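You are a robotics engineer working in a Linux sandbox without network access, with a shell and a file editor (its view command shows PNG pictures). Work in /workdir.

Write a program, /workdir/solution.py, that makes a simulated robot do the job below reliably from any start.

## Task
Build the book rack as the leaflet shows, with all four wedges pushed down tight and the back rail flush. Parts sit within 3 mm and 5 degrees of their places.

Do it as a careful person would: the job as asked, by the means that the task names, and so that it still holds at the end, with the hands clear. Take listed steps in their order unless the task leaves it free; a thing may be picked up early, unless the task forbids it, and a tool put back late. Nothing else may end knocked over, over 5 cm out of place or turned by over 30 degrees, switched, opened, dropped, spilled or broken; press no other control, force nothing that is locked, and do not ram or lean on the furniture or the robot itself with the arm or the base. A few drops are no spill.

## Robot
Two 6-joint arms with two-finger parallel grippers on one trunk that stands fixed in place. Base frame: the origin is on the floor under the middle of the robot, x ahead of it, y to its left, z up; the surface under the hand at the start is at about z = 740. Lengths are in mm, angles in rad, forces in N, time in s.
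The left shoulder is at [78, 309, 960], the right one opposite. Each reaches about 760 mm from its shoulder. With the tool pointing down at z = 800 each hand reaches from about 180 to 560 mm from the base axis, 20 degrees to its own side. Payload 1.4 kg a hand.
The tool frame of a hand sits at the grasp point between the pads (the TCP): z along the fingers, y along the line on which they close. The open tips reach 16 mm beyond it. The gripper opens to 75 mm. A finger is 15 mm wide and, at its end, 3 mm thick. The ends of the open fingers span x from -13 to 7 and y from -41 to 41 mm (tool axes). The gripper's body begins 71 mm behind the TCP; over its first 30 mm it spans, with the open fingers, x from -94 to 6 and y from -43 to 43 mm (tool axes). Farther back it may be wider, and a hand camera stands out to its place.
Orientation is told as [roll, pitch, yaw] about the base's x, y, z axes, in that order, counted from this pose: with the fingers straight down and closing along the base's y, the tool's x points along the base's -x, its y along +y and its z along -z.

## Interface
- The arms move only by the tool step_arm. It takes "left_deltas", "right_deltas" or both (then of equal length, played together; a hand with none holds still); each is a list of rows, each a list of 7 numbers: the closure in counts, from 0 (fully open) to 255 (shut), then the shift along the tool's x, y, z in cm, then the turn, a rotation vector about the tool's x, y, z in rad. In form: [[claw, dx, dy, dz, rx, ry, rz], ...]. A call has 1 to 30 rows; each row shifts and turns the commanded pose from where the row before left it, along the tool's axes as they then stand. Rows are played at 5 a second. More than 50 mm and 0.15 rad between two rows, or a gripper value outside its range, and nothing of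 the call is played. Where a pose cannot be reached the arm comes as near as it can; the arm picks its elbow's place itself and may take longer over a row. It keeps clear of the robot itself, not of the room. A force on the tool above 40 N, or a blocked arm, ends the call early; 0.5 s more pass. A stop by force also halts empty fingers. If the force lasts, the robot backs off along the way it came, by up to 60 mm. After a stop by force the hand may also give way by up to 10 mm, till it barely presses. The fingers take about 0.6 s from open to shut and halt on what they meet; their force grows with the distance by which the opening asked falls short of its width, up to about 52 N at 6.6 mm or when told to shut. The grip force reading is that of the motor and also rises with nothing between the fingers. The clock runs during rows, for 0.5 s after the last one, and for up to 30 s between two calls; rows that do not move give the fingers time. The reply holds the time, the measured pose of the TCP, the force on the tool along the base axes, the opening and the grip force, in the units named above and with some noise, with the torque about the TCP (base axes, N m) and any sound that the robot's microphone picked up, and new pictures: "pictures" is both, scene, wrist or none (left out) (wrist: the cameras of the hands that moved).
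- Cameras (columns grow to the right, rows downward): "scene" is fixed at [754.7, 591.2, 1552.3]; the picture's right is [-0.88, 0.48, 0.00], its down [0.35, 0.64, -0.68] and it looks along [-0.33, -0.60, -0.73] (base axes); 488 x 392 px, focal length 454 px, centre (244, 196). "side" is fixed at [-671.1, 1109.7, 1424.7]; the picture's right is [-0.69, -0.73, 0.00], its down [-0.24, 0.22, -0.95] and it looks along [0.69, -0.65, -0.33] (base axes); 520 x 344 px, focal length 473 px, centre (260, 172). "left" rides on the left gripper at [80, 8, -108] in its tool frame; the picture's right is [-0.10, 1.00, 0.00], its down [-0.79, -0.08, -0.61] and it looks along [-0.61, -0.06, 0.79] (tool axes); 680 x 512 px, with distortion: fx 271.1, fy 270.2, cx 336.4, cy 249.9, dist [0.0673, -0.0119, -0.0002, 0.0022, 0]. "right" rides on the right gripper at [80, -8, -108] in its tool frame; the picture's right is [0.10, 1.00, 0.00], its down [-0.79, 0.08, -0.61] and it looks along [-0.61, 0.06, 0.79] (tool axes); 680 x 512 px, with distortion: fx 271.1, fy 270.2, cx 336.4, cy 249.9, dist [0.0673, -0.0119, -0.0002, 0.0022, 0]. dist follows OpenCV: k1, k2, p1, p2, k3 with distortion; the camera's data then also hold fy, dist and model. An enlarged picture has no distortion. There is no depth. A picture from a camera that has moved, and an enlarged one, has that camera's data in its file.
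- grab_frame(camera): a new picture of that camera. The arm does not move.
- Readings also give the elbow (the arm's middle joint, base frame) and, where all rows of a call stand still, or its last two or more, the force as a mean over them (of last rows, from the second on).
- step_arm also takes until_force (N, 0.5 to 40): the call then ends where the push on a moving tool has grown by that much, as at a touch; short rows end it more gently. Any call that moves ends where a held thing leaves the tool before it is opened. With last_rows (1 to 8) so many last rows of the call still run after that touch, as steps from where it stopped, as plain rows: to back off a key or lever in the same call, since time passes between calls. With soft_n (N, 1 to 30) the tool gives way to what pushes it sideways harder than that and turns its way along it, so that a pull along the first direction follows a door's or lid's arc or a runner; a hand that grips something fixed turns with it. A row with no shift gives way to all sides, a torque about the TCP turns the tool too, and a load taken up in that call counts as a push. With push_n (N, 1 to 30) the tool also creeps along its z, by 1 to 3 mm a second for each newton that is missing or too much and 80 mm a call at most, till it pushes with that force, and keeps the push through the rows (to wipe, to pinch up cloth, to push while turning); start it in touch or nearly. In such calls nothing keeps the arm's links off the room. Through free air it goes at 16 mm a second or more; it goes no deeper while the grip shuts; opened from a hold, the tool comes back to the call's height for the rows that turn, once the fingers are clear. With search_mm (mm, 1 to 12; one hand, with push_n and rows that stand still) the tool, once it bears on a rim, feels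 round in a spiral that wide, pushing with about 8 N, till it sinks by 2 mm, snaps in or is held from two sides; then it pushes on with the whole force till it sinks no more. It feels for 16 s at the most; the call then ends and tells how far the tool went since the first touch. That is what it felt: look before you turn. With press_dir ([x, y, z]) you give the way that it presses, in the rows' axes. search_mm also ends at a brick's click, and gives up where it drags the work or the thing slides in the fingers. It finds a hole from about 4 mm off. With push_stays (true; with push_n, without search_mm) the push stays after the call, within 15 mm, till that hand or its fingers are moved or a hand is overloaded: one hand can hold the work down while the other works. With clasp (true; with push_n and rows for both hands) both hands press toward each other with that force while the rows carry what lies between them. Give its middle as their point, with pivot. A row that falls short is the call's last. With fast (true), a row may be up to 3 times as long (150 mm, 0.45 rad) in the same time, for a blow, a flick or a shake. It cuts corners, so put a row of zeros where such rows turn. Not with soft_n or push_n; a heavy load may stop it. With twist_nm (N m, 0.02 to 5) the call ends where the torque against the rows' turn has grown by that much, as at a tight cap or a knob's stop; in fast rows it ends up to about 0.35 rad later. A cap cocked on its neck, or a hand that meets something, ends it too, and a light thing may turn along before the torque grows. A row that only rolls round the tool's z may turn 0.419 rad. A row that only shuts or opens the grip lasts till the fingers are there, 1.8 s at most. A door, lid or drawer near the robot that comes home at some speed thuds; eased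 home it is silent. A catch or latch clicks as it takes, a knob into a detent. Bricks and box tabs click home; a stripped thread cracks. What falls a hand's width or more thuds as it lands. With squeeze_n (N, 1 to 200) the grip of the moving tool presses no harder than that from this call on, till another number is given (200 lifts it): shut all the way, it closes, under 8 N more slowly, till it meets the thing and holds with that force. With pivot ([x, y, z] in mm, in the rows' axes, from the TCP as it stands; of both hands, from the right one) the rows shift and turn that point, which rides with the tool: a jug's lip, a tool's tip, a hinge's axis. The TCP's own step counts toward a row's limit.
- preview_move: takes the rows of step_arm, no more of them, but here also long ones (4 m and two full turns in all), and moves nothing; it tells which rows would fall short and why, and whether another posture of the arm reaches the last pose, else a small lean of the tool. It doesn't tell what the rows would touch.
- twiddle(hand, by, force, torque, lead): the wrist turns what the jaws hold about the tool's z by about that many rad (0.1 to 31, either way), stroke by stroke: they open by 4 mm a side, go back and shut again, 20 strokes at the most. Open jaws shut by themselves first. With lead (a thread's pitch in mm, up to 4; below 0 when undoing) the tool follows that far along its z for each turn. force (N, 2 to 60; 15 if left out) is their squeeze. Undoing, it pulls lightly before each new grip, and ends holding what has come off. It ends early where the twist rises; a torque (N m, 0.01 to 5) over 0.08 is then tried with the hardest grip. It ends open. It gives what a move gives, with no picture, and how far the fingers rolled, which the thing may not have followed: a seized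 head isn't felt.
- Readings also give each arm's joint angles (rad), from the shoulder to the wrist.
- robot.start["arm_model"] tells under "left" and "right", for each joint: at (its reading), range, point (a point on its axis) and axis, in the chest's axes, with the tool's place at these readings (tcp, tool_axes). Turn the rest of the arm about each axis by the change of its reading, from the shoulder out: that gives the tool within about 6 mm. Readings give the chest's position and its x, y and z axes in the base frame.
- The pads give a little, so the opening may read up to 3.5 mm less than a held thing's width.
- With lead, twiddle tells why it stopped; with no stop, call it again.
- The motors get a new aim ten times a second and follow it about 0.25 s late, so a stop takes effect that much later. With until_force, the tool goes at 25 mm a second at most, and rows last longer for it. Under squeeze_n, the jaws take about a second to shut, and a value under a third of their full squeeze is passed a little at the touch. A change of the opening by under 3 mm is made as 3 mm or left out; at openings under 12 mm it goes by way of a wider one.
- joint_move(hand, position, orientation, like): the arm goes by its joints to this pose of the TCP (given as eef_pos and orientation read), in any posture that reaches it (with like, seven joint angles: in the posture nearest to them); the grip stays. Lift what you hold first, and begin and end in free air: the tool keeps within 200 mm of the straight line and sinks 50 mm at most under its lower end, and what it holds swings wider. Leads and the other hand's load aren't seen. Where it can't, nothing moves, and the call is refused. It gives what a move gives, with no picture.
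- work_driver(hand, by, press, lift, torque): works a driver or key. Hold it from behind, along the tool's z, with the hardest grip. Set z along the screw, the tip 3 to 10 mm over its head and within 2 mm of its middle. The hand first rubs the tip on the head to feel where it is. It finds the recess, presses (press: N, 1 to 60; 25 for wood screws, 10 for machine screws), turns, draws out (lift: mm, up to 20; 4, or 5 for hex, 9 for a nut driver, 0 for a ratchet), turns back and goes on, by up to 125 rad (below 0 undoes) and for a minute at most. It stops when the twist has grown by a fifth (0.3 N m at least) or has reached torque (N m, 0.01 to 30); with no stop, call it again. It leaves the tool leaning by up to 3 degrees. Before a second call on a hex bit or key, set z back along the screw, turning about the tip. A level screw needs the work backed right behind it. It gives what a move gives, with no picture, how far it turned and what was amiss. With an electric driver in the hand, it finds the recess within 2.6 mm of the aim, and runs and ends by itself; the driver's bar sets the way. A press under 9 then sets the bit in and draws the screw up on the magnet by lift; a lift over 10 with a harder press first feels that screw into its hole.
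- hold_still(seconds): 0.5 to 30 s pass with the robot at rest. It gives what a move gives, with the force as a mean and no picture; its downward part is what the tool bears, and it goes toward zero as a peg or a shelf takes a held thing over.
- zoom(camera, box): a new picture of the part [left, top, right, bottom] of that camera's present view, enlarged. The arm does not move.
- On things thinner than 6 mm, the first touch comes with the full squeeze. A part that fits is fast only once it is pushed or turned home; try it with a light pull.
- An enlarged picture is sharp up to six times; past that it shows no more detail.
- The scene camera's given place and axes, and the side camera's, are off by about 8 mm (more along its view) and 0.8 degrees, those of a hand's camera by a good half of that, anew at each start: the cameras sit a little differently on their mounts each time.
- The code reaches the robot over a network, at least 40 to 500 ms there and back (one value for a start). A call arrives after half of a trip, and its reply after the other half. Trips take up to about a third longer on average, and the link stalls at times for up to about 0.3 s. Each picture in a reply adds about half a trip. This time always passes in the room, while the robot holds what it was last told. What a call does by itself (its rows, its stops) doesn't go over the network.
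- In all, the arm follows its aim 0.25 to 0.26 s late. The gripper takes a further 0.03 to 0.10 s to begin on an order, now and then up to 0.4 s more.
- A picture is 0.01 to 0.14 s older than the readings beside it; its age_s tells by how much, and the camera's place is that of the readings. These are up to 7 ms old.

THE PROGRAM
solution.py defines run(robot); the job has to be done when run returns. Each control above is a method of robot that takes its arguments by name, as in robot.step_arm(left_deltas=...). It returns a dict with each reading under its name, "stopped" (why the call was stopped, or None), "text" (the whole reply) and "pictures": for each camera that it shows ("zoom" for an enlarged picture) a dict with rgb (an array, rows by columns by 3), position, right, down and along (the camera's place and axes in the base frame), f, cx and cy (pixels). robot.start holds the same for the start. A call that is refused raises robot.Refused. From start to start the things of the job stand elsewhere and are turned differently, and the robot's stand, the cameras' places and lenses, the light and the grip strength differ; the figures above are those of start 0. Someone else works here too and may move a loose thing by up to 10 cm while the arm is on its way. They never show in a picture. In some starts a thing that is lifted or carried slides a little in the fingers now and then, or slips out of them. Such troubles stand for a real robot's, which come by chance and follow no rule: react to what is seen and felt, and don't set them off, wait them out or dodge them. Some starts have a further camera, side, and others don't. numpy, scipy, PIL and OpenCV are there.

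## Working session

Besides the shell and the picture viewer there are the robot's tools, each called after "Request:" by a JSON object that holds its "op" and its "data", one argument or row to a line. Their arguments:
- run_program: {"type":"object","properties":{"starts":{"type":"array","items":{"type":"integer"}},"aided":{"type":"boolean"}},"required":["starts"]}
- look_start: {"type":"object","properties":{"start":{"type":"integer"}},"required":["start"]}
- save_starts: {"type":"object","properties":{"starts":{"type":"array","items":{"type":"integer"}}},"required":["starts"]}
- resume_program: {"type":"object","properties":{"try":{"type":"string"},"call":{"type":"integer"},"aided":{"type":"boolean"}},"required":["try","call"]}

Start 0 reads:
t: 0.0
left_eef_pos: [280.5, 430.7, 973.2]
left_orientation: [-0.012, 0.017, 0.016]
left_ft_force: [-0.6, 0.4, 0.5]
left_ft_torque: [0.0, 0.03, -0.04]
left_opening: 75.0
left_finger_force: 0.0
left_joint angles: [-0.463, 0.108, 0.0, 1.742, 1.312, 1.567, -0.447]
left_elbow: [103.1, 322.0, 1222.1]
right_eef_pos: [292.1, -159.8, 975.7]
right_orientation: [0.015, -0.003, 0.012]
right_ft_force: [-0.2, -0.1, -0.4]
right_ft_torque: [0.0, -0.02, 0.06]
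right_opening: 75.0
right_finger_force: 0.0
right_joint angles: [0.464, 0.134, 0.0, 1.698, 1.299, 1.559, 0.454]
right_elbow: [109.0, -274.8, 1222.1]
chest position: [-0.2, 0.0, 960.0]
chest axes: [[1.0, 0.0004, 0.0], [-0.0004, 1.0, 0.0], [0.0, 0.0, 1.0]]
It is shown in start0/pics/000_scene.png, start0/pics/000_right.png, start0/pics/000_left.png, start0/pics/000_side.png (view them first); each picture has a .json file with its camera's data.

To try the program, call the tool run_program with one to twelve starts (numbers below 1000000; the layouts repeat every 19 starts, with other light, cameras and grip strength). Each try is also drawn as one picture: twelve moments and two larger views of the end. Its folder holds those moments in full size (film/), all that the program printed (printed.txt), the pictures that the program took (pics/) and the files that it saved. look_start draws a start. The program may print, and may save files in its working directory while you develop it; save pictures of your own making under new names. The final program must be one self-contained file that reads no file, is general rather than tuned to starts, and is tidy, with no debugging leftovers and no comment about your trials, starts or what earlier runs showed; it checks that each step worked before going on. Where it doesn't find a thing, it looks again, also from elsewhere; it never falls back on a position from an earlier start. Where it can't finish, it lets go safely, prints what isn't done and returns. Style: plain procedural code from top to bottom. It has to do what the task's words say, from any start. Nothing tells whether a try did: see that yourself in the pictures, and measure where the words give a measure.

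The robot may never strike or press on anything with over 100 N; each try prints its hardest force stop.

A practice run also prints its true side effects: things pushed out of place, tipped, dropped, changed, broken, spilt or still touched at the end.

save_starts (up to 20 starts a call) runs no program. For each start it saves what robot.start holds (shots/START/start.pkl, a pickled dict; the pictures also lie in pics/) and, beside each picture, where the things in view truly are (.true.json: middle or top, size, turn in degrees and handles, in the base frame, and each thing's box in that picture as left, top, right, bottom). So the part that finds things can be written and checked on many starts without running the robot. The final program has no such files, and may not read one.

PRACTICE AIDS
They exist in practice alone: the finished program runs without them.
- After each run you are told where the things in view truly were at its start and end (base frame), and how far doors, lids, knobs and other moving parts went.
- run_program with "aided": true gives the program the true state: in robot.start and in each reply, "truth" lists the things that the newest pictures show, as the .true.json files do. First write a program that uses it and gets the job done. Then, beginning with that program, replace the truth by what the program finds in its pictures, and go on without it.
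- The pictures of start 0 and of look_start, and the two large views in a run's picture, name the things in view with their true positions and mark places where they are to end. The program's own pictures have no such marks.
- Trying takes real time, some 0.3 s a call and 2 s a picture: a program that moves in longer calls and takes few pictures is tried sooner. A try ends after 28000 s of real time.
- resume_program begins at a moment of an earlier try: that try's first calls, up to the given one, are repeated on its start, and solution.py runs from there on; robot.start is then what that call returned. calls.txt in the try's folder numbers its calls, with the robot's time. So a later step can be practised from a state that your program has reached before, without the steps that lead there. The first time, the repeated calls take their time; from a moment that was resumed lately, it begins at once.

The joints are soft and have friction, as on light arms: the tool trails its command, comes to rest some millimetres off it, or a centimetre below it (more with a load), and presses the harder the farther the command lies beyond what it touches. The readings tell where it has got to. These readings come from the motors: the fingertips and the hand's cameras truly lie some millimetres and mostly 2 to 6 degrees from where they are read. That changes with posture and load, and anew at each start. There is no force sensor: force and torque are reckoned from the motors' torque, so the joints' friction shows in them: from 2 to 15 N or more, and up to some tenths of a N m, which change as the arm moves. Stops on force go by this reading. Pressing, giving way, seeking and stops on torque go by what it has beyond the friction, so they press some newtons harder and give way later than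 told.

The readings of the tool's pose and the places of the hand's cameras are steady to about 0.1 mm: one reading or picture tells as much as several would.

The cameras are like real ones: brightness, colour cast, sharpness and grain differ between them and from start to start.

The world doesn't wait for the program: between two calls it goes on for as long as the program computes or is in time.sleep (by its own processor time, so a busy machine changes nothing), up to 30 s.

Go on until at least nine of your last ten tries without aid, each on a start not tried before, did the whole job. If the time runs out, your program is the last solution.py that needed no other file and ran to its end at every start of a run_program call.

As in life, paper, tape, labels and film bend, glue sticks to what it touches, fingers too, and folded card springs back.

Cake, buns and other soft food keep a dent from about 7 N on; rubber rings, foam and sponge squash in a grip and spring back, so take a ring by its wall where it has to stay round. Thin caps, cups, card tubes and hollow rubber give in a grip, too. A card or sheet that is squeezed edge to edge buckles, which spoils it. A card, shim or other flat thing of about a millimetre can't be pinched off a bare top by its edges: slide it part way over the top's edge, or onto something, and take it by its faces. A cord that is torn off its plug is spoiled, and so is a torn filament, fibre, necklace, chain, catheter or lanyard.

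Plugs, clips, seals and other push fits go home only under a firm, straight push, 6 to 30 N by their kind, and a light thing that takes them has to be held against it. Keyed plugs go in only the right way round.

```bash
cd /workdir; ls -laR . | head -60; cat start0/pics/*.json; nproc; free -g; python3 -c "import numpy, scipy, cv2, PIL; print(numpy.__version__, scipy.__version__, cv2.__version__, PIL.__version__)"; python3 --version; pip list 2>/dev/null
```

```text
.:
total 16
drwxr-xr-x  4 agent agent 4096 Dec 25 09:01 .
drwxr-xr-x 22 root  root  4096 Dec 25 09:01 ..
drwxr-xr-x  2 agent agent 4096 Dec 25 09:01 pics
drwxr-xr-x  3 agent agent 4096 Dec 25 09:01 start0

./pics:
total 8
drwxr-xr-x 2 agent agent 4096 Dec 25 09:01 .
drwxr-xr-x 4 agent agent 4096 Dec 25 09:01 ..

./start0:
total 12
drwxr-xr-x 3 agent agent 4096 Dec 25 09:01 .
drwxr-xr-x 4 agent agent 4096 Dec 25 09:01 ..
drwxr-xr-x 2 agent agent 4096 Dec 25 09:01 pics

./start0/pics:
total 1708
drwxr-xr-x 2 agent agent   4096 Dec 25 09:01 .
drwxr-xr-x 3 agent agent   4096 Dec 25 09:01 ..
-rw-r--r-- 1 agent agent    274 Jan  1  1970 000_left.json
-rw-r--r-- 1 agent agent 545914 Jan  1  1970 000_left.png
-rw-r--r-- 1 agent agent    275 Jan  1  1970 000_right.json
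-rw-r--r-- 1 agent agent 532608 Jan  1  1970 000_right.png
-rw-r--r-- 1 agent agent    196 Jan  1  1970 000_scene.json
-rw-r--r-- 1 agent agent 341007 Jan  1  1970 000_scene.png
-rw-r--r-- 1 agent agent    199 Jan  1  1970 000_side.json
-rw-r--r-- 1 agent agent 292084 Jan  1  1970 000_side.png
{"position": [202.8, 438.9, 1081.9], "right": [0.08, 0.9967, -0.0139], "down": [0.7992, -0.0559, 0.5984], "along": [0.5957, -0.059, -0.8011], "f": 271.1, "cx": 336.4, "cy": 249.9, "fy": 270.2, "dist": [0.0673, -0.0119, -0.0002, 0.0022, 0], "model": "radial", "age_s": 0.036}{"position": [211.7, -169.2, 1083.1], "right": [-0.1106, 0.9937, 0.0162], "down": [0.7839, 0.0772, 0.6161], "along": [0.611, 0.0809, -0.7875], "f": 271.1, "cx": 336.4, "cy": 249.9, "fy": 270.2, "dist": [0.0673, -0.0119, -0.0002, 0.0022, 0], "model": "radial", "age_s": 0.038}{"position": [754.7, 591.2, 1552.3], "right": [-0.8764, 0.4817, 0.0], "down": [0.3525, 0.6413, -0.6815], "along": [-0.3283, -0.5973, -0.7318], "f": 454.1, "cx": 244.0, "cy": 196.0, "age_s": 0.092}{"position": [-671.1, 1109.7, 1424.7], "right": [-0.6887, -0.7251, 0.0], "down": [-0.2362, 0.2244, -0.9454], "along": [0.6855, -0.6511, -0.3258], "f": 472.6, "cx": 260.0, "cy": 172.0, "age_s": 0.079}2
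               total        used        free      shared  buff/cache   available
Mem:               3           0           3           0           0           3
Swap:              0           0           0
2.3.5 1.16.1 4.12.0 12.3.0
Python 3.13.15
```

View /workdir/start0/pics/000_scene.png

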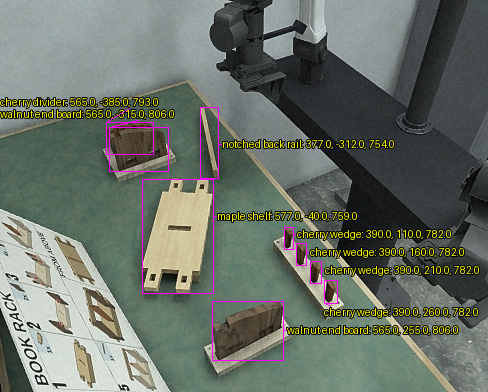

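View /workdir/start0/pics/000_right.png

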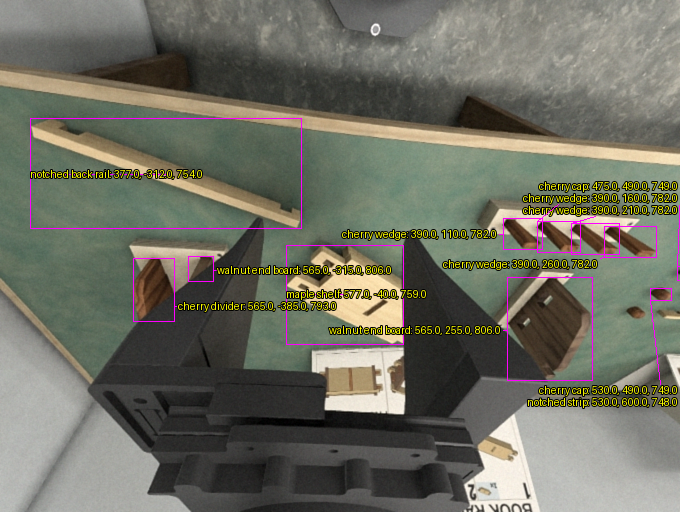

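View /workdir/start0/pics/000_left.png

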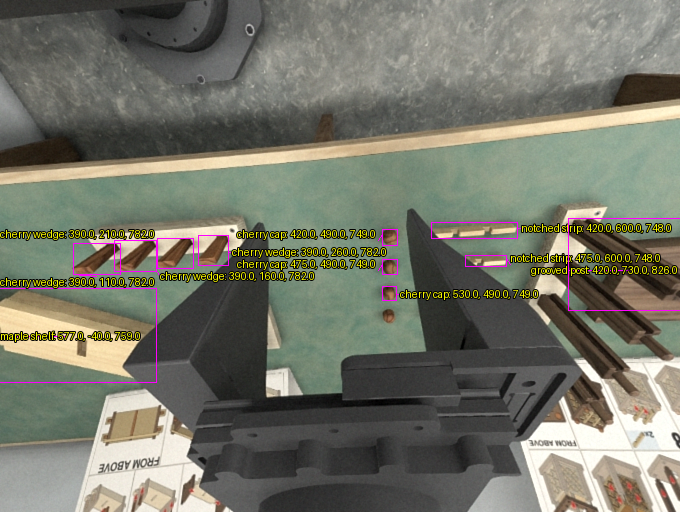

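View /workdir/start0/pics/000_side.png

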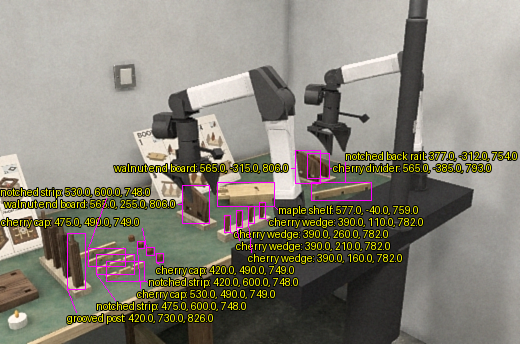

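Request:
{"op": "save_starts", "data": {
  "starts": [0,1,2,3,4,5,6,7,8,9,10,11,12,13,14,15,16,17,18]
}}

```text
shots/0: start.pkl, pics/000_scene.true.json, pics/000_right.true.json, pics/000_left.true.json, pics/000_side.true.json
shots/1: start.pkl, pics/000_scene.true.json, pics/000_right.true.json, pics/000_left.true.json, pics/000_side.true.json
shots/2: start.pkl, pics/000_scene.true.json, pics/000_right.true.json, pics/000_left.true.json, pics/000_side.true.json
shots/3: start.pkl, pics/000_scene.true.json, pics/000_right.true.json, pics/000_left.true.json, pics/000_side.true.json
shots/4: start.pkl, pics/000_scene.true.json, pics/000_right.true.json, pics/000_left.true.json, pics/000_side.true.json
shots/5: start.pkl, pics/000_scene.true.json, pics/000_right.true.json, pics/000_left.true.json, pics/000_side.true.json
shots/6: start.pkl, pics/000_scene.true.json, pics/000_right.true.json, pics/000_left.true.json, pics/000_side.true.json
shots/7: start.pkl, pics/000_scene.true.json, pics/000_right.true.json, pics/000_left.true.json, pics/000_side.true.json
shots/8: start.pkl, pics/000_scene.true.json, pics/000_right.true.json, pics/000_left.true.json, pics/000_side.true.json
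shots/9: start.pkl, pics/000_scene.true.json, pics/000_right.true.json, pics/000_left.true.json, pics/000_side.true.json
shots/10: start.pkl, pics/000_scene.true.json, pics/000_right.true.json, pics/000_left.true.json, pics/000_side.true.json
shots/11: start.pkl, pics/000_scene.true.json, pics/000_right.true.json, pics/000_left.true.json, pics/000_side.true.json
shots/12: start.pkl, pics/000_scene.true.json, pics/000_right.true.json, pics/000_left.true.json, pics/000_side.true.json
shots/13: start.pkl, pics/000_scene.true.json, pics/000_right.true.json, pics/000_left.true.json, pics/000_side.true.json
shots/14: start.pkl, pics/000_scene.true.json, pics/000_right.true.json, pics/000_left.true.json, pics/000_side.true.json
shots/15: start.pkl, pics/000_scene.true.json, pics/000_right.true.json, pics/000_left.true.json, pics/000_side.true.json
shots/16: start.pkl, pics/000_scene.true.json, pics/000_right.true.json, pics/000_left.true.json, pics/000_side.true.json
shots/17: start.pkl, pics/000_scene.true.json, pics/000_right.true.json, pics/000_left.true.json, pics/000_side.true.json
shots/18: start.pkl, pics/000_scene.true.json, pics/000_right.true.json, pics/000_left.true.json, pics/000_side.true.json
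```

```bash
cd /workdir; ls -R shots | head -40; cat shots/0/pics/*scene.true.json; python3 -c "
import pickle
d=pickle.load(open('shots/0/start.pkl','rb'))
for k,v in d.items():
    if k!='pictures': print(k,v)
for k,v in d['pictures'].items():
    print(k,{a:b for a,b in v.items() if a!='rgb'})
"
```

```text
shots:
0
1
10
11
12
13
14
15
16
17
18
2
3
4
5
6
7
8
9

shots/0:
pics
start.pkl

shots/0/pics:
000_left.json
000_left.png
000_left.true.json
000_right.json
000_right.png
000_right.true.json
000_scene.json
000_scene.png
000_scene.true.json
000_side.json
000_side.png
000_side.true.json

shots/1:
{"time_s": 0.0, "things": [{"name": "maple shelf", "centre": [577.0, -40.0, 759.0], "size": [310.0, 120.0, 39.0], "yaw": 57.0, "tilt": 0, "foot_top_z": [740.0, 779.0], "box": [142, 179, 213, 293]}, {"name": "walnut end board", "centre": [565.0, 255.0, 806.0], "size": [15.0, 132.0, 120.0], "yaw": -90.0, "tilt": 0, "foot_top_z": [746.0, 866.0], "box": [212, 301, 283, 360]}, {"name": "walnut end board", "centre": [565.0, -315.0, 806.0], "size": [15.0, 132.0, 120.0], "yaw": -90.0, "tilt": 0, "foot_top_z": [746.0, 866.0], "box": [109, 127, 168, 171]}, {"name": "cherry wedge", "centre": [390.0, 260.0, 782.0], "size": [20.0, 10.0, 76.0], "yaw": -90.0, "tilt": 0, "foot_top_z": [744.0, 820.0], "box": [324, 280, 337, 303]}, {"name": "cherry wedge", "centre": [390.0, 210.0, 782.0], "size": [20.0, 10.0, 76.0], "yaw": -90.0, "tilt": 0, "foot_top_z": [744.0, 820.0], "box": [310, 261, 321, 283]}, {"name": "cherry wedge", "centre": [390.0, 160.0, 782.0], "size": [20.0, 10.0, 76.0], "yaw": -90.0, "tilt": 0, "foot_top_z": [744.0, 820.0], "box": [296, 243, 306, 265]}, {"name": "cherry wedge", "centre": [390.0, 110.0, 782.0], "size": [20.0, 10.0, 76.0], "yaw": -90.0, "tilt": 0, "foot_top_z": [744.0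, 820.0], "box": [284, 227, 293, 249]}, {"name": "cherry divider", "centre": [565.0, -385.0, 793.0], "size": [12.0, 120.0, 91.0], "yaw": -90.0, "tilt": 0, "foot_top_z": [748.0, 839.0], "box": [106, 122, 153, 154]}, {"name": "notched back rail", "centre": [377.0, -312.0, 754.0], "size": [278.0, 12.0, 28.0], "yaw": -108.0, "tilt": 0, "foot_top_z": [740.0, 768.0], "box": [200, 107, 218, 178]}, {"name": "cherry cap", "centre": [420.0, 490.0, 749.0], "size": [20.0, 20.0, 19.0], "yaw": -90.0, "tilt": 0, "foot_top_z": [740.0, 759.0]}, {"name": "cherry cap", "centre": [475.0, 490.0, 749.0], "size": [20.0, 20.0, 19.0], "yaw": -90.0, "tilt": 0, "foot_top_z": [740.0, 759.0]}, {"name": "notched strip", "centre": [420.0, 600.0, 748.0], "size": [112.0, 8.0, 16.0], "yaw": -90.0, "tilt": 0, "foot_top_z": [740.0, 756.0]}, {"name": "cherry cap", "centre": [530.0, 490.0, 749.0], "size": [20.0, 20.0, 19.0], "yaw": -90.0, "tilt": 0, "foot_top_z": [740.0, 759.0]}, {"name": "notched strip", "centre": [475.0, 600.0, 748.0], "size": [112.0, 8.0, 16.0], "yaw": -90.0, "tilt": 0, "foot_top_z": [740.0, 756.0]}, {"name": "grooved post", "centre": [420.0, 730.0, 826.0], "size": [22.0, 22.0, 163.0], "yaw": -180.0, "tilt": 0, "foot_top_z": [744.0, 907.0]}, {"name": "notched strip", "centre": [530.0, 600.0, 748.0], "size": [112.0, 8.0, 16.0], "yaw": -90.0, "tilt": 180, "foot_top_z": [740.0, 756.0]}]}stopped None
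text t: 0.0
left_eef_pos: [280.5, 430.7, 973.2]
left_orientation: [-0.012, 0.017, 0.016]
left_ft_force: [-0.6, 0.4, 0.5]
left_ft_torque: [0.0, 0.03, -0.04]
left_opening: 75.0
left_finger_force: 0.0
left_joint angles: [-0.463, 0.108, 0.0, 1.742, 1.312, 1.567, -0.447]
left_elbow: [103.1, 322.0, 1222.1]
right_eef_pos: [292.1, -159.8, 975.7]
right_orientation: [0.015, -0.003, 0.012]
right_ft_force: [-0.2, -0.1, -0.4]
right_ft_torque: [0.0, -0.02, 0.06]
right_opening: 75.0
right_finger_force: 0.0
right_joint angles: [0.464, 0.134, 0.0, 1.698, 1.299, 1.559, 0.454]
right_elbow: [109.0, -274.8, 1222.1]
chest position: [-0.2, 0.0, 960.0]
chest axes: [[1.0, 0.0004, 0.0], [-0.0004, 1.0, 0.0], [0.0, 0.0, 1.0]]
t 0.0
left_eef_pos [280.5, 430.7, 973.2]
left_orientation [-0.012, 0.017, 0.016]
left_ft_force [-0.6, 0.4, 0.5]
left_ft_torque [0.0, 0.03, -0.04]
left_opening 75.0
left_finger_force 0.0
left_joint angles [-0.463, 0.108, 0.0, 1.742, 1.312, 1.567, -0.447]
left_elbow [103.1, 322.0, 1222.1]
right_eef_pos [292.1, -159.8, 975.7]
right_orientation [0.015, -0.003, 0.012]
right_ft_force [-0.2, -0.1, -0.4]
right_ft_torque [0.0, -0.02, 0.06]
right_opening 75.0
right_finger_force 0.0
right_joint angles [0.464, 0.134, 0.0, 1.698, 1.299, 1.559, 0.454]
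right_elbow [109.0, -274.8, 1222.1]
chest position [-0.2, 0.0, 960.0]
chest axes [[1.0, 0.0004, 0.0], [-0.0004, 1.0, 0.0], [0.0, 0.0, 1.0]]
arm_model {'left': {'at': [-0.46234, 0.10838, 0.0, 1.74184, 1.31301, 1.56731, -0.44698], 'range': [[-2.58309, 3.01942], [-1.53589, 2.05949], [0.0, 0.0], [0.03491, 3.05433], [-1.53589, 1.53589], [0.03491, 3.10669], [-2.05949, 2.05949]], 'point': [[60.0, 300.0, -40.9], [77.9, 308.9, 0.0], [77.9, 308.9, 0.0], [103.5, 321.6, 262.5], [329.1, 434.1, 252.5], [363.0, 451.0, 177.7], [327.0, 432.9, 143.3]], 'axis': [[0.0, 0.0, -1.0], [-0.446, 0.895, 0.0], [0.0, 0.0, 0.0], [-0.446, 0.895, 0.0], [-0.446, 0.895, 0.0], [0.8948, 0.4459, -0.0217], [0.0178, 0.0128, 0.9998]], 'slides': [False, False, False, False, False, False, False], 'tcp': [280.7, 430.6, 13.1], 'tool_axes': [[-0.9997, -0.0153, 0.018], [-0.0155, 0.9998, -0.0126], [-0.0178, -0.0128, -0.9998]]}, 'right': {'at': [0.46443, 0.13387, 0.0, 1.69873, 1.29852, 1.55823, 0.45344], 'range': [[-2.58309, 3.01942], [-1.53589, 2.05949], [0.0, 0.0], [0.03491, 3.05433], [-1.53589, 1.53589], [0.03491, 3.10669], [-2.05949, 2.05949]], 'point': [[60.0, -300.0, -40.9], [77.9, -291.0, 0.0], [77.9, -291.0, 0.0], [109.4, -275.2, 261.6], [334.8, -162.3, 256.2], [370.9, -144.3, 182.6], [335.7, -161.4, 146.9]], 'axis': [[0.0, 0.0, 1.0], [-0.4479, 0.8941, 0.0], [0.0, 0.0, 0.0], [-0.4479, 0.8941, 0.0], [-0.4479, 0.8941, 0.0], [-0.894, -0.4479, -0.0106], [0.0038, 0.016, -0.9999]], 'slides': [False, False, False, False, False, False, False], 'tcp': [292.2, -159.8, 15.8], 'tool_axes': [[-0.9999, -0.0111, -0.004], [-0.0111, 0.9998, 0.0159], [0.0038, 0.016, -0.9999]]}}
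scene {'position': array([ 754.7,  591.2, 1552.3]), 'right': array([-0.8764,  0.4817,  0.    ]), 'down': array([ 0.3525,  0.6413, -0.6815]), 'along': array([-0.3283, -0.5973, -0.7318]), 'f': 454.1, 'cx': 244.0, 'cy': 196.0, 'age_s': 0.092}
right {'position': array([ 211.7, -169.2, 1083.1]), 'right': array([-0.1106,  0.9937,  0.0162]), 'down': array([0.7839, 0.0772, 0.6161]), 'along': array([ 0.611 ,  0.0809, -0.7875]), 'f': 271.1, 'cx': 336.4, 'cy': 249.9, 'fy': 270.2, 'dist': array([ 0.0673, -0.0119, -0.0002,  0.0022,  0.    ]), 'model': 'radial', 'age_s': 0.038}
left {'position': array([ 202.8,  438.9, 1081.9]), 'right': array([ 0.08  ,  0.9967, -0.0139]), 'down': array([ 0.7992, -0.0559,  0.5984]), 'along': array([ 0.5957, -0.059 , -0.8011]), 'f': 271.1, 'cx': 336.4, 'cy': 249.9, 'fy': 270.2, 'dist': array([ 0.0673, -0.0119, -0.0002,  0.0022,  0.    ]), 'model': 'radial', 'age_s': 0.036}
side {'position': array([-671.1, 1109.7, 1424.7]), 'right': array([-0.6887, -0.7251,  0.    ]), 'down': array([-0.2362,  0.2244, -0.9454]), 'along': array([ 0.6855, -0.6511, -0.3258]), 'f': 472.6, 'cx': 260.0, 'cy': 172.0, 'age_s': 0.079}
```

```bash
cd /workdir; python3 -c "
import json,glob,pickle
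for s in range(19):
    th={}
    for f in glob.glob(f'shots/{s}/pics/*.true.json'):
        for t in json.load(open(f))['things']:
            th[(t['name'],tuple(t['centre']))]=t
    d=pickle.load(open(f'shots/{s}/start.pkl','rb'))
    print('start',s, d['left_eef_pos'],d['right_eef_pos'],list(d['pictures']), d['pictures']['scene']['position'], d['pictures']['scene']['rgb'].shape, d['pictures']['scene']['f'], d['pictures']['left']['f'],d['pictures']['left']['rgb'].shape, d['chest position'])
    for k in sorted(th):
        t=th[k]
        if any(w in t['name'] for w in ['shelf','board','wedge','divider','rail']): print('   ',t['name'],t['centre'],t['size'],t['yaw'],t['tilt'])
"
python3 -c "
from PIL import Image
W=Image.new('RGB',(488*4,392*3))
for s in range(12):
    W.paste(Image.open(f'/workdir/shots/{s}/pics/000_scene.png').resize((488,392)),((s%4)*488,(s//4)*392))
W.save('/workdir/pics/scenes.png')
"
```

```text
start 0 [280.5, 430.7, 973.2] [292.1, -159.8, 975.7] ['scene', 'right', 'left', 'side'] [ 754.7  591.2 1552.3] (392, 488, 3) 454.1 271.1 (512, 680, 3) [-0.2, 0.0, 960.0]
    cherry divider [565.0, -385.0, 793.0] [12.0, 120.0, 91.0] -90.0 0
    cherry wedge [390.0, 110.0, 782.0] [20.0, 10.0, 76.0] -90.0 0
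    cherry wedge [390.0, 160.0, 782.0] [20.0, 10.0, 76.0] -90.0 0
    cherry wedge [390.0, 210.0, 782.0] [20.0, 10.0, 76.0] -90.0 0
    cherry wedge [390.0, 260.0, 782.0] [20.0, 10.0, 76.0] -90.0 0
    maple shelf [577.0, -40.0, 759.0] [310.0, 120.0, 39.0] 57.0 0
    notched back rail [377.0, -312.0, 754.0] [278.0, 12.0, 28.0] -108.0 0
    walnut end board [565.0, -315.0, 806.0] [15.0, 132.0, 120.0] -90.0 0
    walnut end board [565.0, 255.0, 806.0] [15.0, 132.0, 120.0] -90.0 0
start 1 [301.8, 145.4, 975.3] [268.8, -56.7, 1011.8] ['scene', 'right', 'left', 'side'] [  39.  1355.6 1809.3] (392, 488, 3) 538.5 271.1 (512, 680, 3) [-0.0, 0.1, 960.2]
    cherry divider [565.0, -285.0, 793.0] [12.0, 120.0, 91.0] -90.0 0
    cherry wedge [390.0, 210.0, 782.0] [20.0, 10.0, 76.0] -90.0 0
    cherry wedge [390.0, 260.0, 782.0] [20.0, 10.0, 76.0] -90.0 0
    cherry wedge [390.0, 310.0, 782.0] [20.0, 10.0, 76.0] -90.0 0
    cherry wedge [390.0, 360.0, 782.0] [20.0, 10.0, 76.0] -90.0 0
    maple shelf [554.0, 58.0, 759.0] [310.0, 120.0, 39.0] 85.0 0
    notched back rail [398.0, -60.0, 754.0] [278.0, 12.0, 28.0] 91.0 0
    walnut end board [565.0, -215.0, 806.0] [15.0, 132.0, 120.0] -90.0 0
    walnut end board [565.0, 355.0, 806.0] [15.0, 132.0, 120.0] -90.0 0
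start 2 [299.0, 143.2, 976.0] [264.0, -458.8, 973.1] ['scene', 'right', 'left', 'side'] [-174.4  817.5 2175.8] (392, 488, 3) 538.5 271.1 (512, 680, 3) [-0.0, 0.1, 960.0]
    cherry divider [565.0, -335.0, 793.0] [12.0, 120.0, 91.0] -90.0 0
    cherry wedge [390.0, 160.0, 782.0] [20.0, 10.0, 76.0] -90.0 0
    cherry wedge [390.0, 210.0, 782.0] [20.0, 10.0, 76.0] -90.0 0
    cherry wedge [390.0, 260.0, 782.0] [20.0, 10.0, 76.0] -90.0 0
    cherry wedge [390.0, 310.0, 782.0] [20.0, 10.0, 76.0] -90.0 0
    maple shelf [560.0, 56.0, 759.0] [310.0, 120.0, 39.0] -81.0 0
    notched back rail [412.0, -241.0, 754.0] [278.0, 12.0, 28.0] -104.0 0
    walnut end board [565.0, -265.0, 806.0] [15.0, 132.0, 120.0] -90.0 0
    walnut end board [565.0, 305.0, 806.0] [15.0, 132.0, 120.0] -90.0 0
start 3 [317.5, 237.1, 975.1] [287.1, -415.9, 973.9] ['scene', 'right', 'left', 'side'] [ -48.4 1052.8 2155.9] (392, 488, 3) 538.5 271.1 (512, 680, 3) [0.1, 0.0, 960.0]
    cherry divider [565.0, -235.0, 793.0] [12.0, 120.0, 91.0] -90.0 0
    cherry wedge [390.0, 260.0, 782.0] [20.0, 10.0, 76.0] -90.0 0
    cherry wedge [390.0, 310.0, 782.0] [20.0, 10.0, 76.0] -90.0 0
    cherry wedge [390.0, 360.0, 782.0] [20.0, 10.0, 76.0] -90.0 0
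    cherry wedge [390.0, 410.0, 782.0] [20.0, 10.0, 76.0] -90.0 0
    maple shelf [521.0, 83.0, 759.0] [310.0, 120.0, 39.0] 96.0 0
    notched back rail [378.0, -49.0, 754.0] [278.0, 12.0, 28.0] 73.0 0
    walnut end board [565.0, -165.0, 806.0] [15.0, 132.0, 120.0] -90.0 0
    walnut end board [565.0, 405.0, 806.0] [15.0, 132.0, 120.0] -90.0 0
start 4 [309.6, 123.2, 976.1] [306.0, -129.8, 976.6] ['scene', 'right', 'left', 'side'] [ 467.6  516.4 1546.9] (392, 488, 3) 425.0 271.1 (512, 680, 3) [0.1, 0.1, 960.0]
    cherry divider [515.0, -385.0, 793.0] [12.0, 120.0, 91.0] -90.0 0
    cherry wedge [340.0, 110.0, 782.0] [20.0, 10.0, 76.0] -90.0 0
    cherry wedge [340.0, 160.0, 782.0] [20.0, 10.0, 76.0] -90.0 0
    cherry wedge [340.0, 210.0, 782.0] [20.0, 10.0, 76.0] -90.0 0
    cherry wedge [340.0, 260.0, 782.0] [20.0, 10.0, 76.0] -90.0 0
    maple shelf [474.0, -95.0, 759.0] [310.0, 120.0, 39.0] -99.0 0
    notched back rail [600.0, -39.0, 754.0] [278.0, 12.0, 28.0] 92.0 0
    walnut end board [515.0, -315.0, 806.0] [15.0, 132.0, 120.0] -90.0 0
    walnut end board [515.0, 255.0, 806.0] [15.0, 132.0, 120.0] -90.0 0
start 5 [299.6, 144.6, 1000.0] [301.8, -138.1, 975.8] ['scene', 'right', 'left', 'side'] [ -56.7  873.1 2194.9] (392, 488, 3) 538.5 271.1 (512, 680, 3) [-0.1, 0.1, 960.0]
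    cherry divider [565.0, -335.0, 793.0] [12.0, 120.0, 91.0] -90.0 0
    cherry wedge [390.0, 160.0, 782.0] [20.0, 10.0, 76.0] -90.0 0
    cherry wedge [390.0, 210.0, 782.0] [20.0, 10.0, 76.0] -90.0 0
    cherry wedge [390.0, 260.0, 782.0] [20.0, 10.0, 76.0] -90.0 0
    cherry wedge [390.0, 310.0, 782.0] [20.0, 10.0, 76.0] -90.0 0
    maple shelf [525.0, 115.0, 759.0] [310.0, 120.0, 39.0] 72.0 0
    notched back rail [393.0, -200.0, 754.0] [278.0, 12.0, 28.0] 57.0 0
    walnut end board [565.0, -265.0, 806.0] [15.0, 132.0, 120.0] -90.0 0
    walnut end board [565.0, 305.0, 806.0] [15.0, 132.0, 120.0] -90.0 0
start 6 [261.3, 461.9, 1019.0] [308.7, -129.7, 976.3] ['scene', 'right', 'left', 'side'] [ 441.9  772.7 1483.8] (392, 488, 3) 480.5 271.1 (512, 680, 3) [-0.0, 0.1, 960.1]
    cherry divider [565.0, -335.0, 793.0] [12.0, 120.0, 91.0] -90.0 0
    cherry wedge [390.0, 160.0, 782.0] [20.0, 10.0, 76.0] -90.0 0
    cherry wedge [390.0, 210.0, 782.0] [20.0, 10.0, 76.0] -90.0 0
    cherry wedge [390.0, 260.0, 782.0] [20.0, 10.0, 76.0] -90.0 0
    cherry wedge [390.0, 310.0, 782.0] [20.0, 10.0, 76.0] -90.0 0
    maple shelf [558.0, 60.0, 759.0] [310.0, 120.0, 39.0] 62.0 0
    notched back rail [394.0, -255.0, 754.0] [278.0, 12.0, 28.0] -60.0 0
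    walnut end board [565.0, -265.0, 806.0] [15.0, 132.0, 120.0] -90.0 0
    walnut end board [565.0, 305.0, 806.0] [15.0, 132.0, 120.0] -90.0 0
start 7 [318.6, 313.0, 1007.9] [271.3, 9.5, 998.3] ['scene', 'right', 'left', 'side'] [ 732.4 -283.2 1579.8] (392, 488, 3) 370.2 271.1 (512, 680, 3) [0.0, -0.0, 960.0]
    cherry divider [515.0, -185.0, 793.0] [12.0, 120.0, 91.0] -90.0 0
    cherry wedge [340.0, 310.0, 782.0] [20.0, 10.0, 76.0] -90.0 0
    cherry wedge [340.0, 360.0, 782.0] [20.0, 10.0, 76.0] -90.0 0
    cherry wedge [340.0, 410.0, 782.0] [20.0, 10.0, 76.0] -90.0 0
    cherry wedge [340.0, 460.0, 782.0] [20.0, 10.0, 76.0] -90.0 0
    maple shelf [532.0, 233.0, 759.0] [310.0, 120.0, 39.0] 109.0 0
    notched back rail [339.0, -31.0, 754.0] [278.0, 12.0, 28.0] 110.0 0
    walnut end board [515.0, -115.0, 806.0] [15.0, 132.0, 120.0] -90.0 0
    walnut end board [515.0, 455.0, 806.0] [15.0, 132.0, 120.0] -90.0 0
start 8 [273.6, 448.9, 972.0] [294.0, -155.7, 975.5] ['scene', 'right', 'left', 'side'] [ 806.3  582.3 1557.2] (392, 488, 3) 477.0 271.1 (512, 680, 3) [0.1, -0.1, 959.9]
    cherry divider [565.0, -385.0, 793.0] [12.0, 120.0, 91.0] -90.0 0
    cherry wedge [390.0, 110.0, 782.0] [20.0, 10.0, 76.0] -90.0 0
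    cherry wedge [390.0, 160.0, 782.0] [20.0, 10.0, 76.0] -90.0 0
    cherry wedge [390.0, 210.0, 782.0] [20.0, 10.0, 76.0] -90.0 0
    cherry wedge [390.0, 260.0, 782.0] [20.0, 10.0, 76.0] -90.0 0
    maple shelf [538.0, -49.0, 759.0] [310.0, 120.0, 39.0] -88.0 0
    notched back rail [353.0, -102.0, 754.0] [278.0, 12.0, 28.0] -114.0 0
    walnut end board [565.0, -315.0, 806.0] [15.0, 132.0, 120.0] -90.0 0
    walnut end board [565.0, 255.0, 806.0] [15.0, 132.0, 120.0] -90.0 0
start 9 [232.9, 495.3, 972.4] [269.6, -50.6, 975.4] ['scene', 'right', 'left', 'side'] [ 371.7  770.4 1530.9] (392, 488, 3) 457.6 271.1 (512, 680, 3) [-0.1, -0.0, 960.2]
    cherry divider [565.0, -285.0, 793.0] [12.0, 120.0, 91.0] -90.0 0
    cherry wedge [390.0, 210.0, 782.0] [20.0, 10.0, 76.0] -90.0 0
    cherry wedge [390.0, 260.0, 782.0] [20.0, 10.0, 76.0] -90.0 0
    cherry wedge [390.0, 310.0, 782.0] [20.0, 10.0, 76.0] -90.0 0
    cherry wedge [390.0, 360.0, 782.0] [20.0, 10.0, 76.0] -90.0 0
    maple shelf [565.0, 182.0, 759.0] [310.0, 120.0, 39.0] 134.0 0
    notched back rail [404.0, -173.0, 754.0] [278.0, 12.0, 28.0] 78.0 0
    walnut end board [565.0, -215.0, 806.0] [15.0, 132.0, 120.0] -90.0 0
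    walnut end board [565.0, 355.0, 806.0] [15.0, 132.0, 120.0] -90.0 0
start 10 [309.7, 117.9, 976.4] [306.3, -128.8, 1009.9] ['scene', 'right', 'left', 'side'] [ 229.9  632.6 1443. ] (392, 488, 3) 429.1 271.1 (512, 680, 3) [-0.0, -0.0, 960.1]
    cherry divider [565.0, -335.0, 793.0] [12.0, 120.0, 91.0] -90.0 0
    cherry wedge [390.0, 160.0, 782.0] [20.0, 10.0, 76.0] -90.0 0
    cherry wedge [390.0, 210.0, 782.0] [20.0, 10.0, 76.0] -90.0 0
    cherry wedge [390.0, 260.0, 782.0] [20.0, 10.0, 76.0] -90.0 0
    cherry wedge [390.0, 310.0, 782.0] [20.0, 10.0, 76.0] -90.0 0
    maple shelf [563.0, -43.0, 759.0] [310.0, 120.0, 39.0] -55.0 0
    notched back rail [357.0, -125.0, 754.0] [278.0, 12.0, 28.0] -102.0 0
    walnut end board [565.0, -265.0, 806.0] [15.0, 132.0, 120.0] -90.0 0
    walnut end board [565.0, 305.0, 806.0] [15.0, 132.0, 120.0] -90.0 0
start 11 [325.9, 270.8, 974.6] [265.3, -75.3, 974.7] ['scene', 'right', 'left', 'side'] [ 628.   941.7 1665.1] (392, 488, 3) 538.5 271.1 (512, 680, 3) [0.1, 0.0, 960.1]
    cherry divider [515.0, -285.0, 793.0] [12.0, 120.0, 91.0] -90.0 0
    cherry wedge [340.0, 210.0, 782.0] [20.0, 10.0, 76.0] -90.0 0
    cherry wedge [340.0, 260.0, 782.0] [20.0, 10.0, 76.0] -90.0 0
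    cherry wedge [340.0, 310.0, 782.0] [20.0, 10.0, 76.0] -90.0 0
    cherry wedge [340.0, 360.0, 782.0] [20.0, 10.0, 76.0] -90.0 0
    maple shelf [508.0, 88.0, 759.0] [310.0, 120.0, 39.0] -101.0 0
    notched back rail [364.0, 11.0, 754.0] [278.0, 12.0, 28.0] 86.0 0
    walnut end board [515.0, -215.0, 806.0] [15.0, 132.0, 120.0] -90.0 0
    walnut end board [515.0, 355.0, 806.0] [15.0, 132.0, 120.0] -90.0 0
start 12 [301.1, 137.3, 1017.5] [274.0, -449.2, 1002.8] ['scene', 'right', 'left', 'side'] [ -77.2  815.8 2214.2] (392, 488, 3) 538.5 271.1 (512, 680, 3) [-0.1, 0.1, 959.8]
    cherry divider [565.0, -335.0, 793.0] [12.0, 120.0, 91.0] -90.0 0
    cherry wedge [390.0, 160.0, 782.0] [20.0, 10.0, 76.0] -90.0 0
    cherry wedge [390.0, 210.0, 782.0] [20.0, 10.0, 76.0] -90.0 0
    cherry wedge [390.0, 260.0, 782.0] [20.0, 10.0, 76.0] -90.0 0
    cherry wedge [390.0, 310.0, 782.0] [20.0, 10.0, 76.0] -90.0 0
    maple shelf [598.0, 53.0, 759.0] [310.0, 120.0, 39.0] -113.0 0
    notched back rail [446.0, -80.0, 754.0] [278.0, 12.0, 28.0] -89.0 0
    walnut end board [565.0, -265.0, 806.0] [15.0, 132.0, 120.0] -90.0 0
    walnut end board [565.0, 305.0, 806.0] [15.0, 132.0, 120.0] -90.0 0
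start 13 [312.7, 108.4, 977.3] [297.0, -152.1, 976.1] ['scene', 'right', 'left', 'side'] [-135.1  749.  2254.2] (392, 488, 3) 538.5 271.1 (512, 680, 3) [0.1, 0.1, 960.0]
    cherry divider [515.0, -335.0, 793.0] [12.0, 120.0, 91.0] -90.0 0
    cherry wedge [340.0, 160.0, 782.0] [20.0, 10.0, 76.0] -90.0 0
    cherry wedge [340.0, 210.0, 782.0] [20.0, 10.0, 76.0] -90.0 0
    cherry wedge [340.0, 260.0, 782.0] [20.0, 10.0, 76.0] -90.0 0
    cherry wedge [340.0, 310.0, 782.0] [20.0, 10.0, 76.0] -90.0 0
    maple shelf [497.0, 34.0, 759.0] [310.0, 120.0, 39.0] -88.0 0
    notched back rail [348.0, -238.0, 754.0] [278.0, 12.0, 28.0] 113.0 0
    walnut end board [515.0, -265.0, 806.0] [15.0, 132.0, 120.0] -90.0 0
    walnut end board [515.0, 305.0, 806.0] [15.0, 132.0, 120.0] -90.0 0
start 14 [301.7, 148.4, 1000.1] [317.3, -107.0, 976.5] ['scene', 'right', 'left', 'side'] [ 656.7  580.6 1485.5] (392, 488, 3) 429.7 271.1 (512, 680, 3) [-0.0, 0.1, 960.2]
    cherry divider [565.0, -335.0, 793.0] [12.0, 120.0, 91.0] -90.0 0
    cherry wedge [390.0, 160.0, 782.0] [20.0, 10.0, 76.0] -90.0 0
    cherry wedge [390.0, 210.0, 782.0] [20.0, 10.0, 76.0] -90.0 0
    cherry wedge [390.0, 260.0, 782.0] [20.0, 10.0, 76.0] -90.0 0
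    cherry wedge [390.0, 310.0, 782.0] [20.0, 10.0, 76.0] -90.0 0
    maple shelf [568.0, -21.0, 759.0] [310.0, 120.0, 39.0] -71.0 0
    notched back rail [384.0, -147.0, 754.0] [278.0, 12.0, 28.0] 79.0 0
    walnut end board [565.0, -265.0, 806.0] [15.0, 132.0, 120.0] -90.0 0
    walnut end board [565.0, 305.0, 806.0] [15.0, 132.0, 120.0] -90.0 0
start 15 [316.1, 242.0, 1026.6] [269.3, -59.4, 975.6] ['scene', 'right', 'left', 'side'] [ 658.1  957.9 1626.7] (392, 488, 3) 538.5 271.1 (512, 680, 3) [-0.1, 0.0, 959.9]
    cherry divider [515.0, -285.0, 793.0] [12.0, 120.0, 91.0] -90.0 0
    cherry wedge [340.0, 210.0, 782.0] [20.0, 10.0, 76.0] -90.0 0
    cherry wedge [340.0, 260.0, 782.0] [20.0, 10.0, 76.0] -90.0 0
    cherry wedge [340.0, 310.0, 782.0] [20.0, 10.0, 76.0] -90.0 0
    cherry wedge [340.0, 360.0, 782.0] [20.0, 10.0, 76.0] -90.0 0
    maple shelf [465.0, 176.0, 759.0] [310.0, 120.0, 39.0] 87.0 0
    notched back rail [333.0, -169.0, 754.0] [278.0, 12.0, 28.0] 107.0 0
    walnut end board [515.0, -215.0, 806.0] [15.0, 132.0, 120.0] -90.0 0
    walnut end board [515.0, 355.0, 806.0] [15.0, 132.0, 120.0] -90.0 0
start 16 [303.6, 138.8, 976.1] [284.1, -174.3, 1011.9] ['scene', 'right', 'left', 'side'] [ 716.4  406.9 1600.1] (392, 488, 3) 423.8 271.1 (512, 680, 3) [-0.0, -0.0, 960.1]
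    cherry divider [515.0, -385.0, 793.0] [12.0, 120.0, 91.0] -90.0 0
    cherry wedge [340.0, 110.0, 782.0] [20.0, 10.0, 76.0] -90.0 0
    cherry wedge [340.0, 160.0, 782.0] [20.0, 10.0, 76.0] -90.0 0
    cherry wedge [340.0, 210.0, 782.0] [20.0, 10.0, 76.0] -90.0 0
    cherry wedge [340.0, 260.0, 782.0] [20.0, 10.0, 76.0] -90.0 0
    maple shelf [544.0, -61.0, 759.0] [310.0, 120.0, 39.0] 108.0 0
    notched back rail [315.0, -62.0, 754.0] [278.0, 12.0, 28.0] -74.0 0
    walnut end board [515.0, -315.0, 806.0] [15.0, 132.0, 120.0] -90.0 0
    walnut end board [515.0, 255.0, 806.0] [15.0, 132.0, 120.0] -90.0 0
start 17 [341.8, 196.3, 976.9] [309.1, -119.3, 976.9] ['scene', 'right', 'left', 'side'] [ 779.4  533.5 1528. ] (392, 488, 3) 417.6 271.1 (512, 680, 3) [-0.1, -0.0, 960.0]
    cherry divider [565.0, -335.0, 793.0] [12.0, 120.0, 91.0] -90.0 0
    cherry wedge [390.0, 160.0, 782.0] [20.0, 10.0, 76.0] -90.0 0
    cherry wedge [390.0, 210.0, 782.0] [20.0, 10.0, 76.0] -90.0 0
    cherry wedge [390.0, 260.0, 782.0] [20.0, 10.0, 76.0] -90.0 0
    cherry wedge [390.0, 310.0, 782.0] [20.0, 10.0, 76.0] -90.0 0
    maple shelf [569.0, 79.0, 759.0] [310.0, 120.0, 39.0] 134.0 0
    notched back rail [355.0, -90.0, 754.0] [278.0, 12.0, 28.0] -97.0 0
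    walnut end board [565.0, -265.0, 806.0] [15.0, 132.0, 120.0] -90.0 0
    walnut end board [565.0, 305.0, 806.0] [15.0, 132.0, 120.0] -90.0 0
start 18 [312.7, 247.1, 1022.2] [295.7, -398.8, 972.2] ['scene', 'right', 'left', 'side'] [  25.9  742.7 1893. ] (392, 488, 3) 538.5 271.1 (512, 680, 3) [0.2, -0.1, 959.9]
    cherry divider [515.0, -235.0, 793.0] [12.0, 120.0, 91.0] -90.0 0
    cherry wedge [340.0, 260.0, 782.0] [20.0, 10.0, 76.0] -90.0 0
    cherry wedge [340.0, 310.0, 782.0] [20.0, 10.0, 76.0] -90.0 0
    cherry wedge [340.0, 360.0, 782.0] [20.0, 10.0, 76.0] -90.0 0
    cherry wedge [340.0, 410.0, 782.0] [20.0, 10.0, 76.0] -90.0 0
    maple shelf [548.0, 151.0, 759.0] [310.0, 120.0, 39.0] -73.0 0
    notched back rail [345.0, -11.0, 754.0] [278.0, 12.0, 28.0] 114.0 0
    walnut end board [515.0, -165.0, 806.0] [15.0, 132.0, 120.0] -90.0 0
    walnut end board [515.0, 405.0, 806.0] [15.0, 132.0, 120.0] -90.0 0
```

View /workdir/pics/scenes.png

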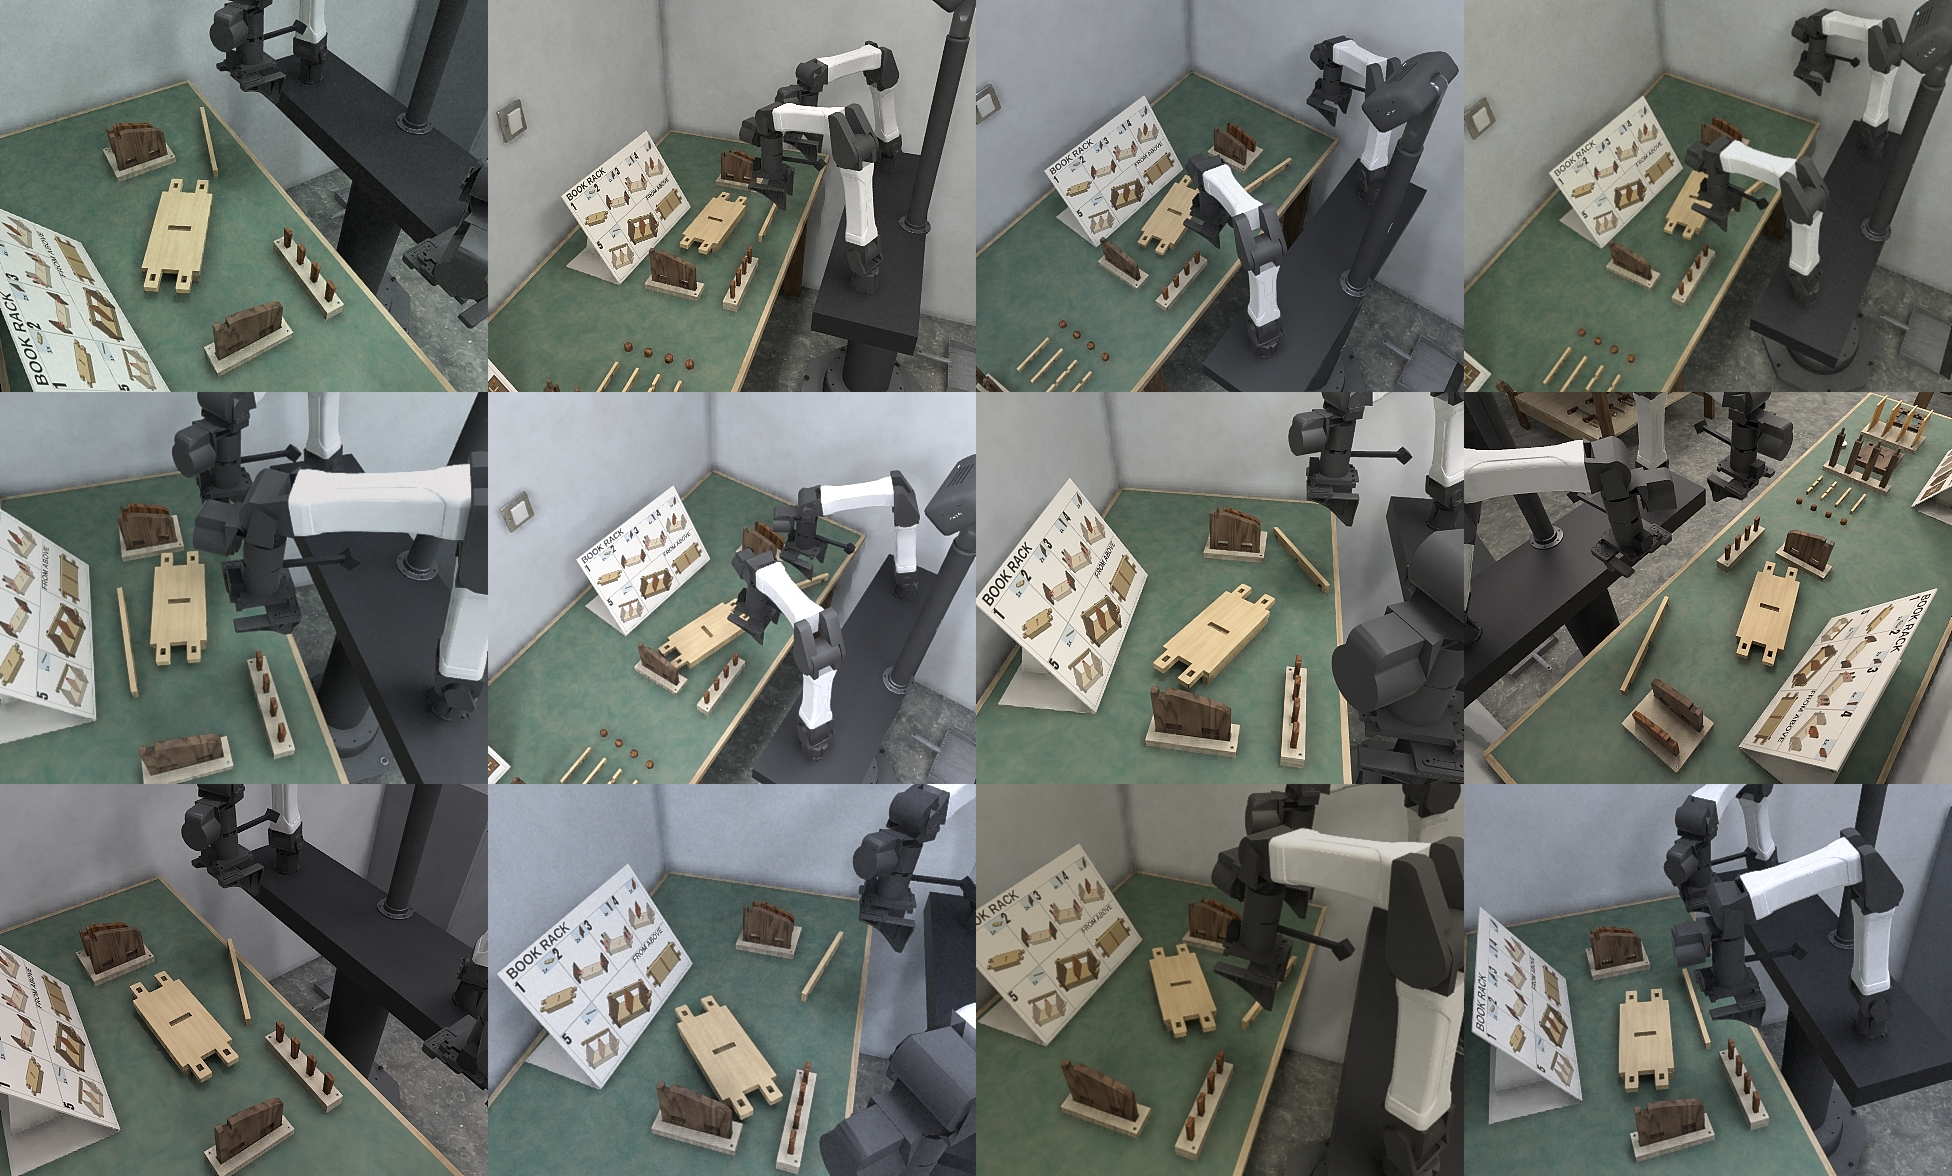

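```bash
cd /workdir; cat > solution.py <<'EOF'
import numpy as np
from PIL import Image
def run(robot):
    for n,(cam,box) in enumerate([("scene",[0,60,200,300]),("scene",[0,110,90,230]),("scene",[60,70,180,190]),("scene",[40,170,170,300]),("scene",[180,190,330,340]),("scene",[230,100,330,190]),("scene",[130,290,270,392]),("scene",[330,280,400,392]),("scene",[290,150,370,230])]):
        r=robot.zoom(camera=cam,box=box)
        print(r['text'])
        p=r['pictures']['zoom']
        print({k:v for k,v in p.items() if k!='rgb'},p['rgb'].shape)
EOF
```

```text
(no output)
```

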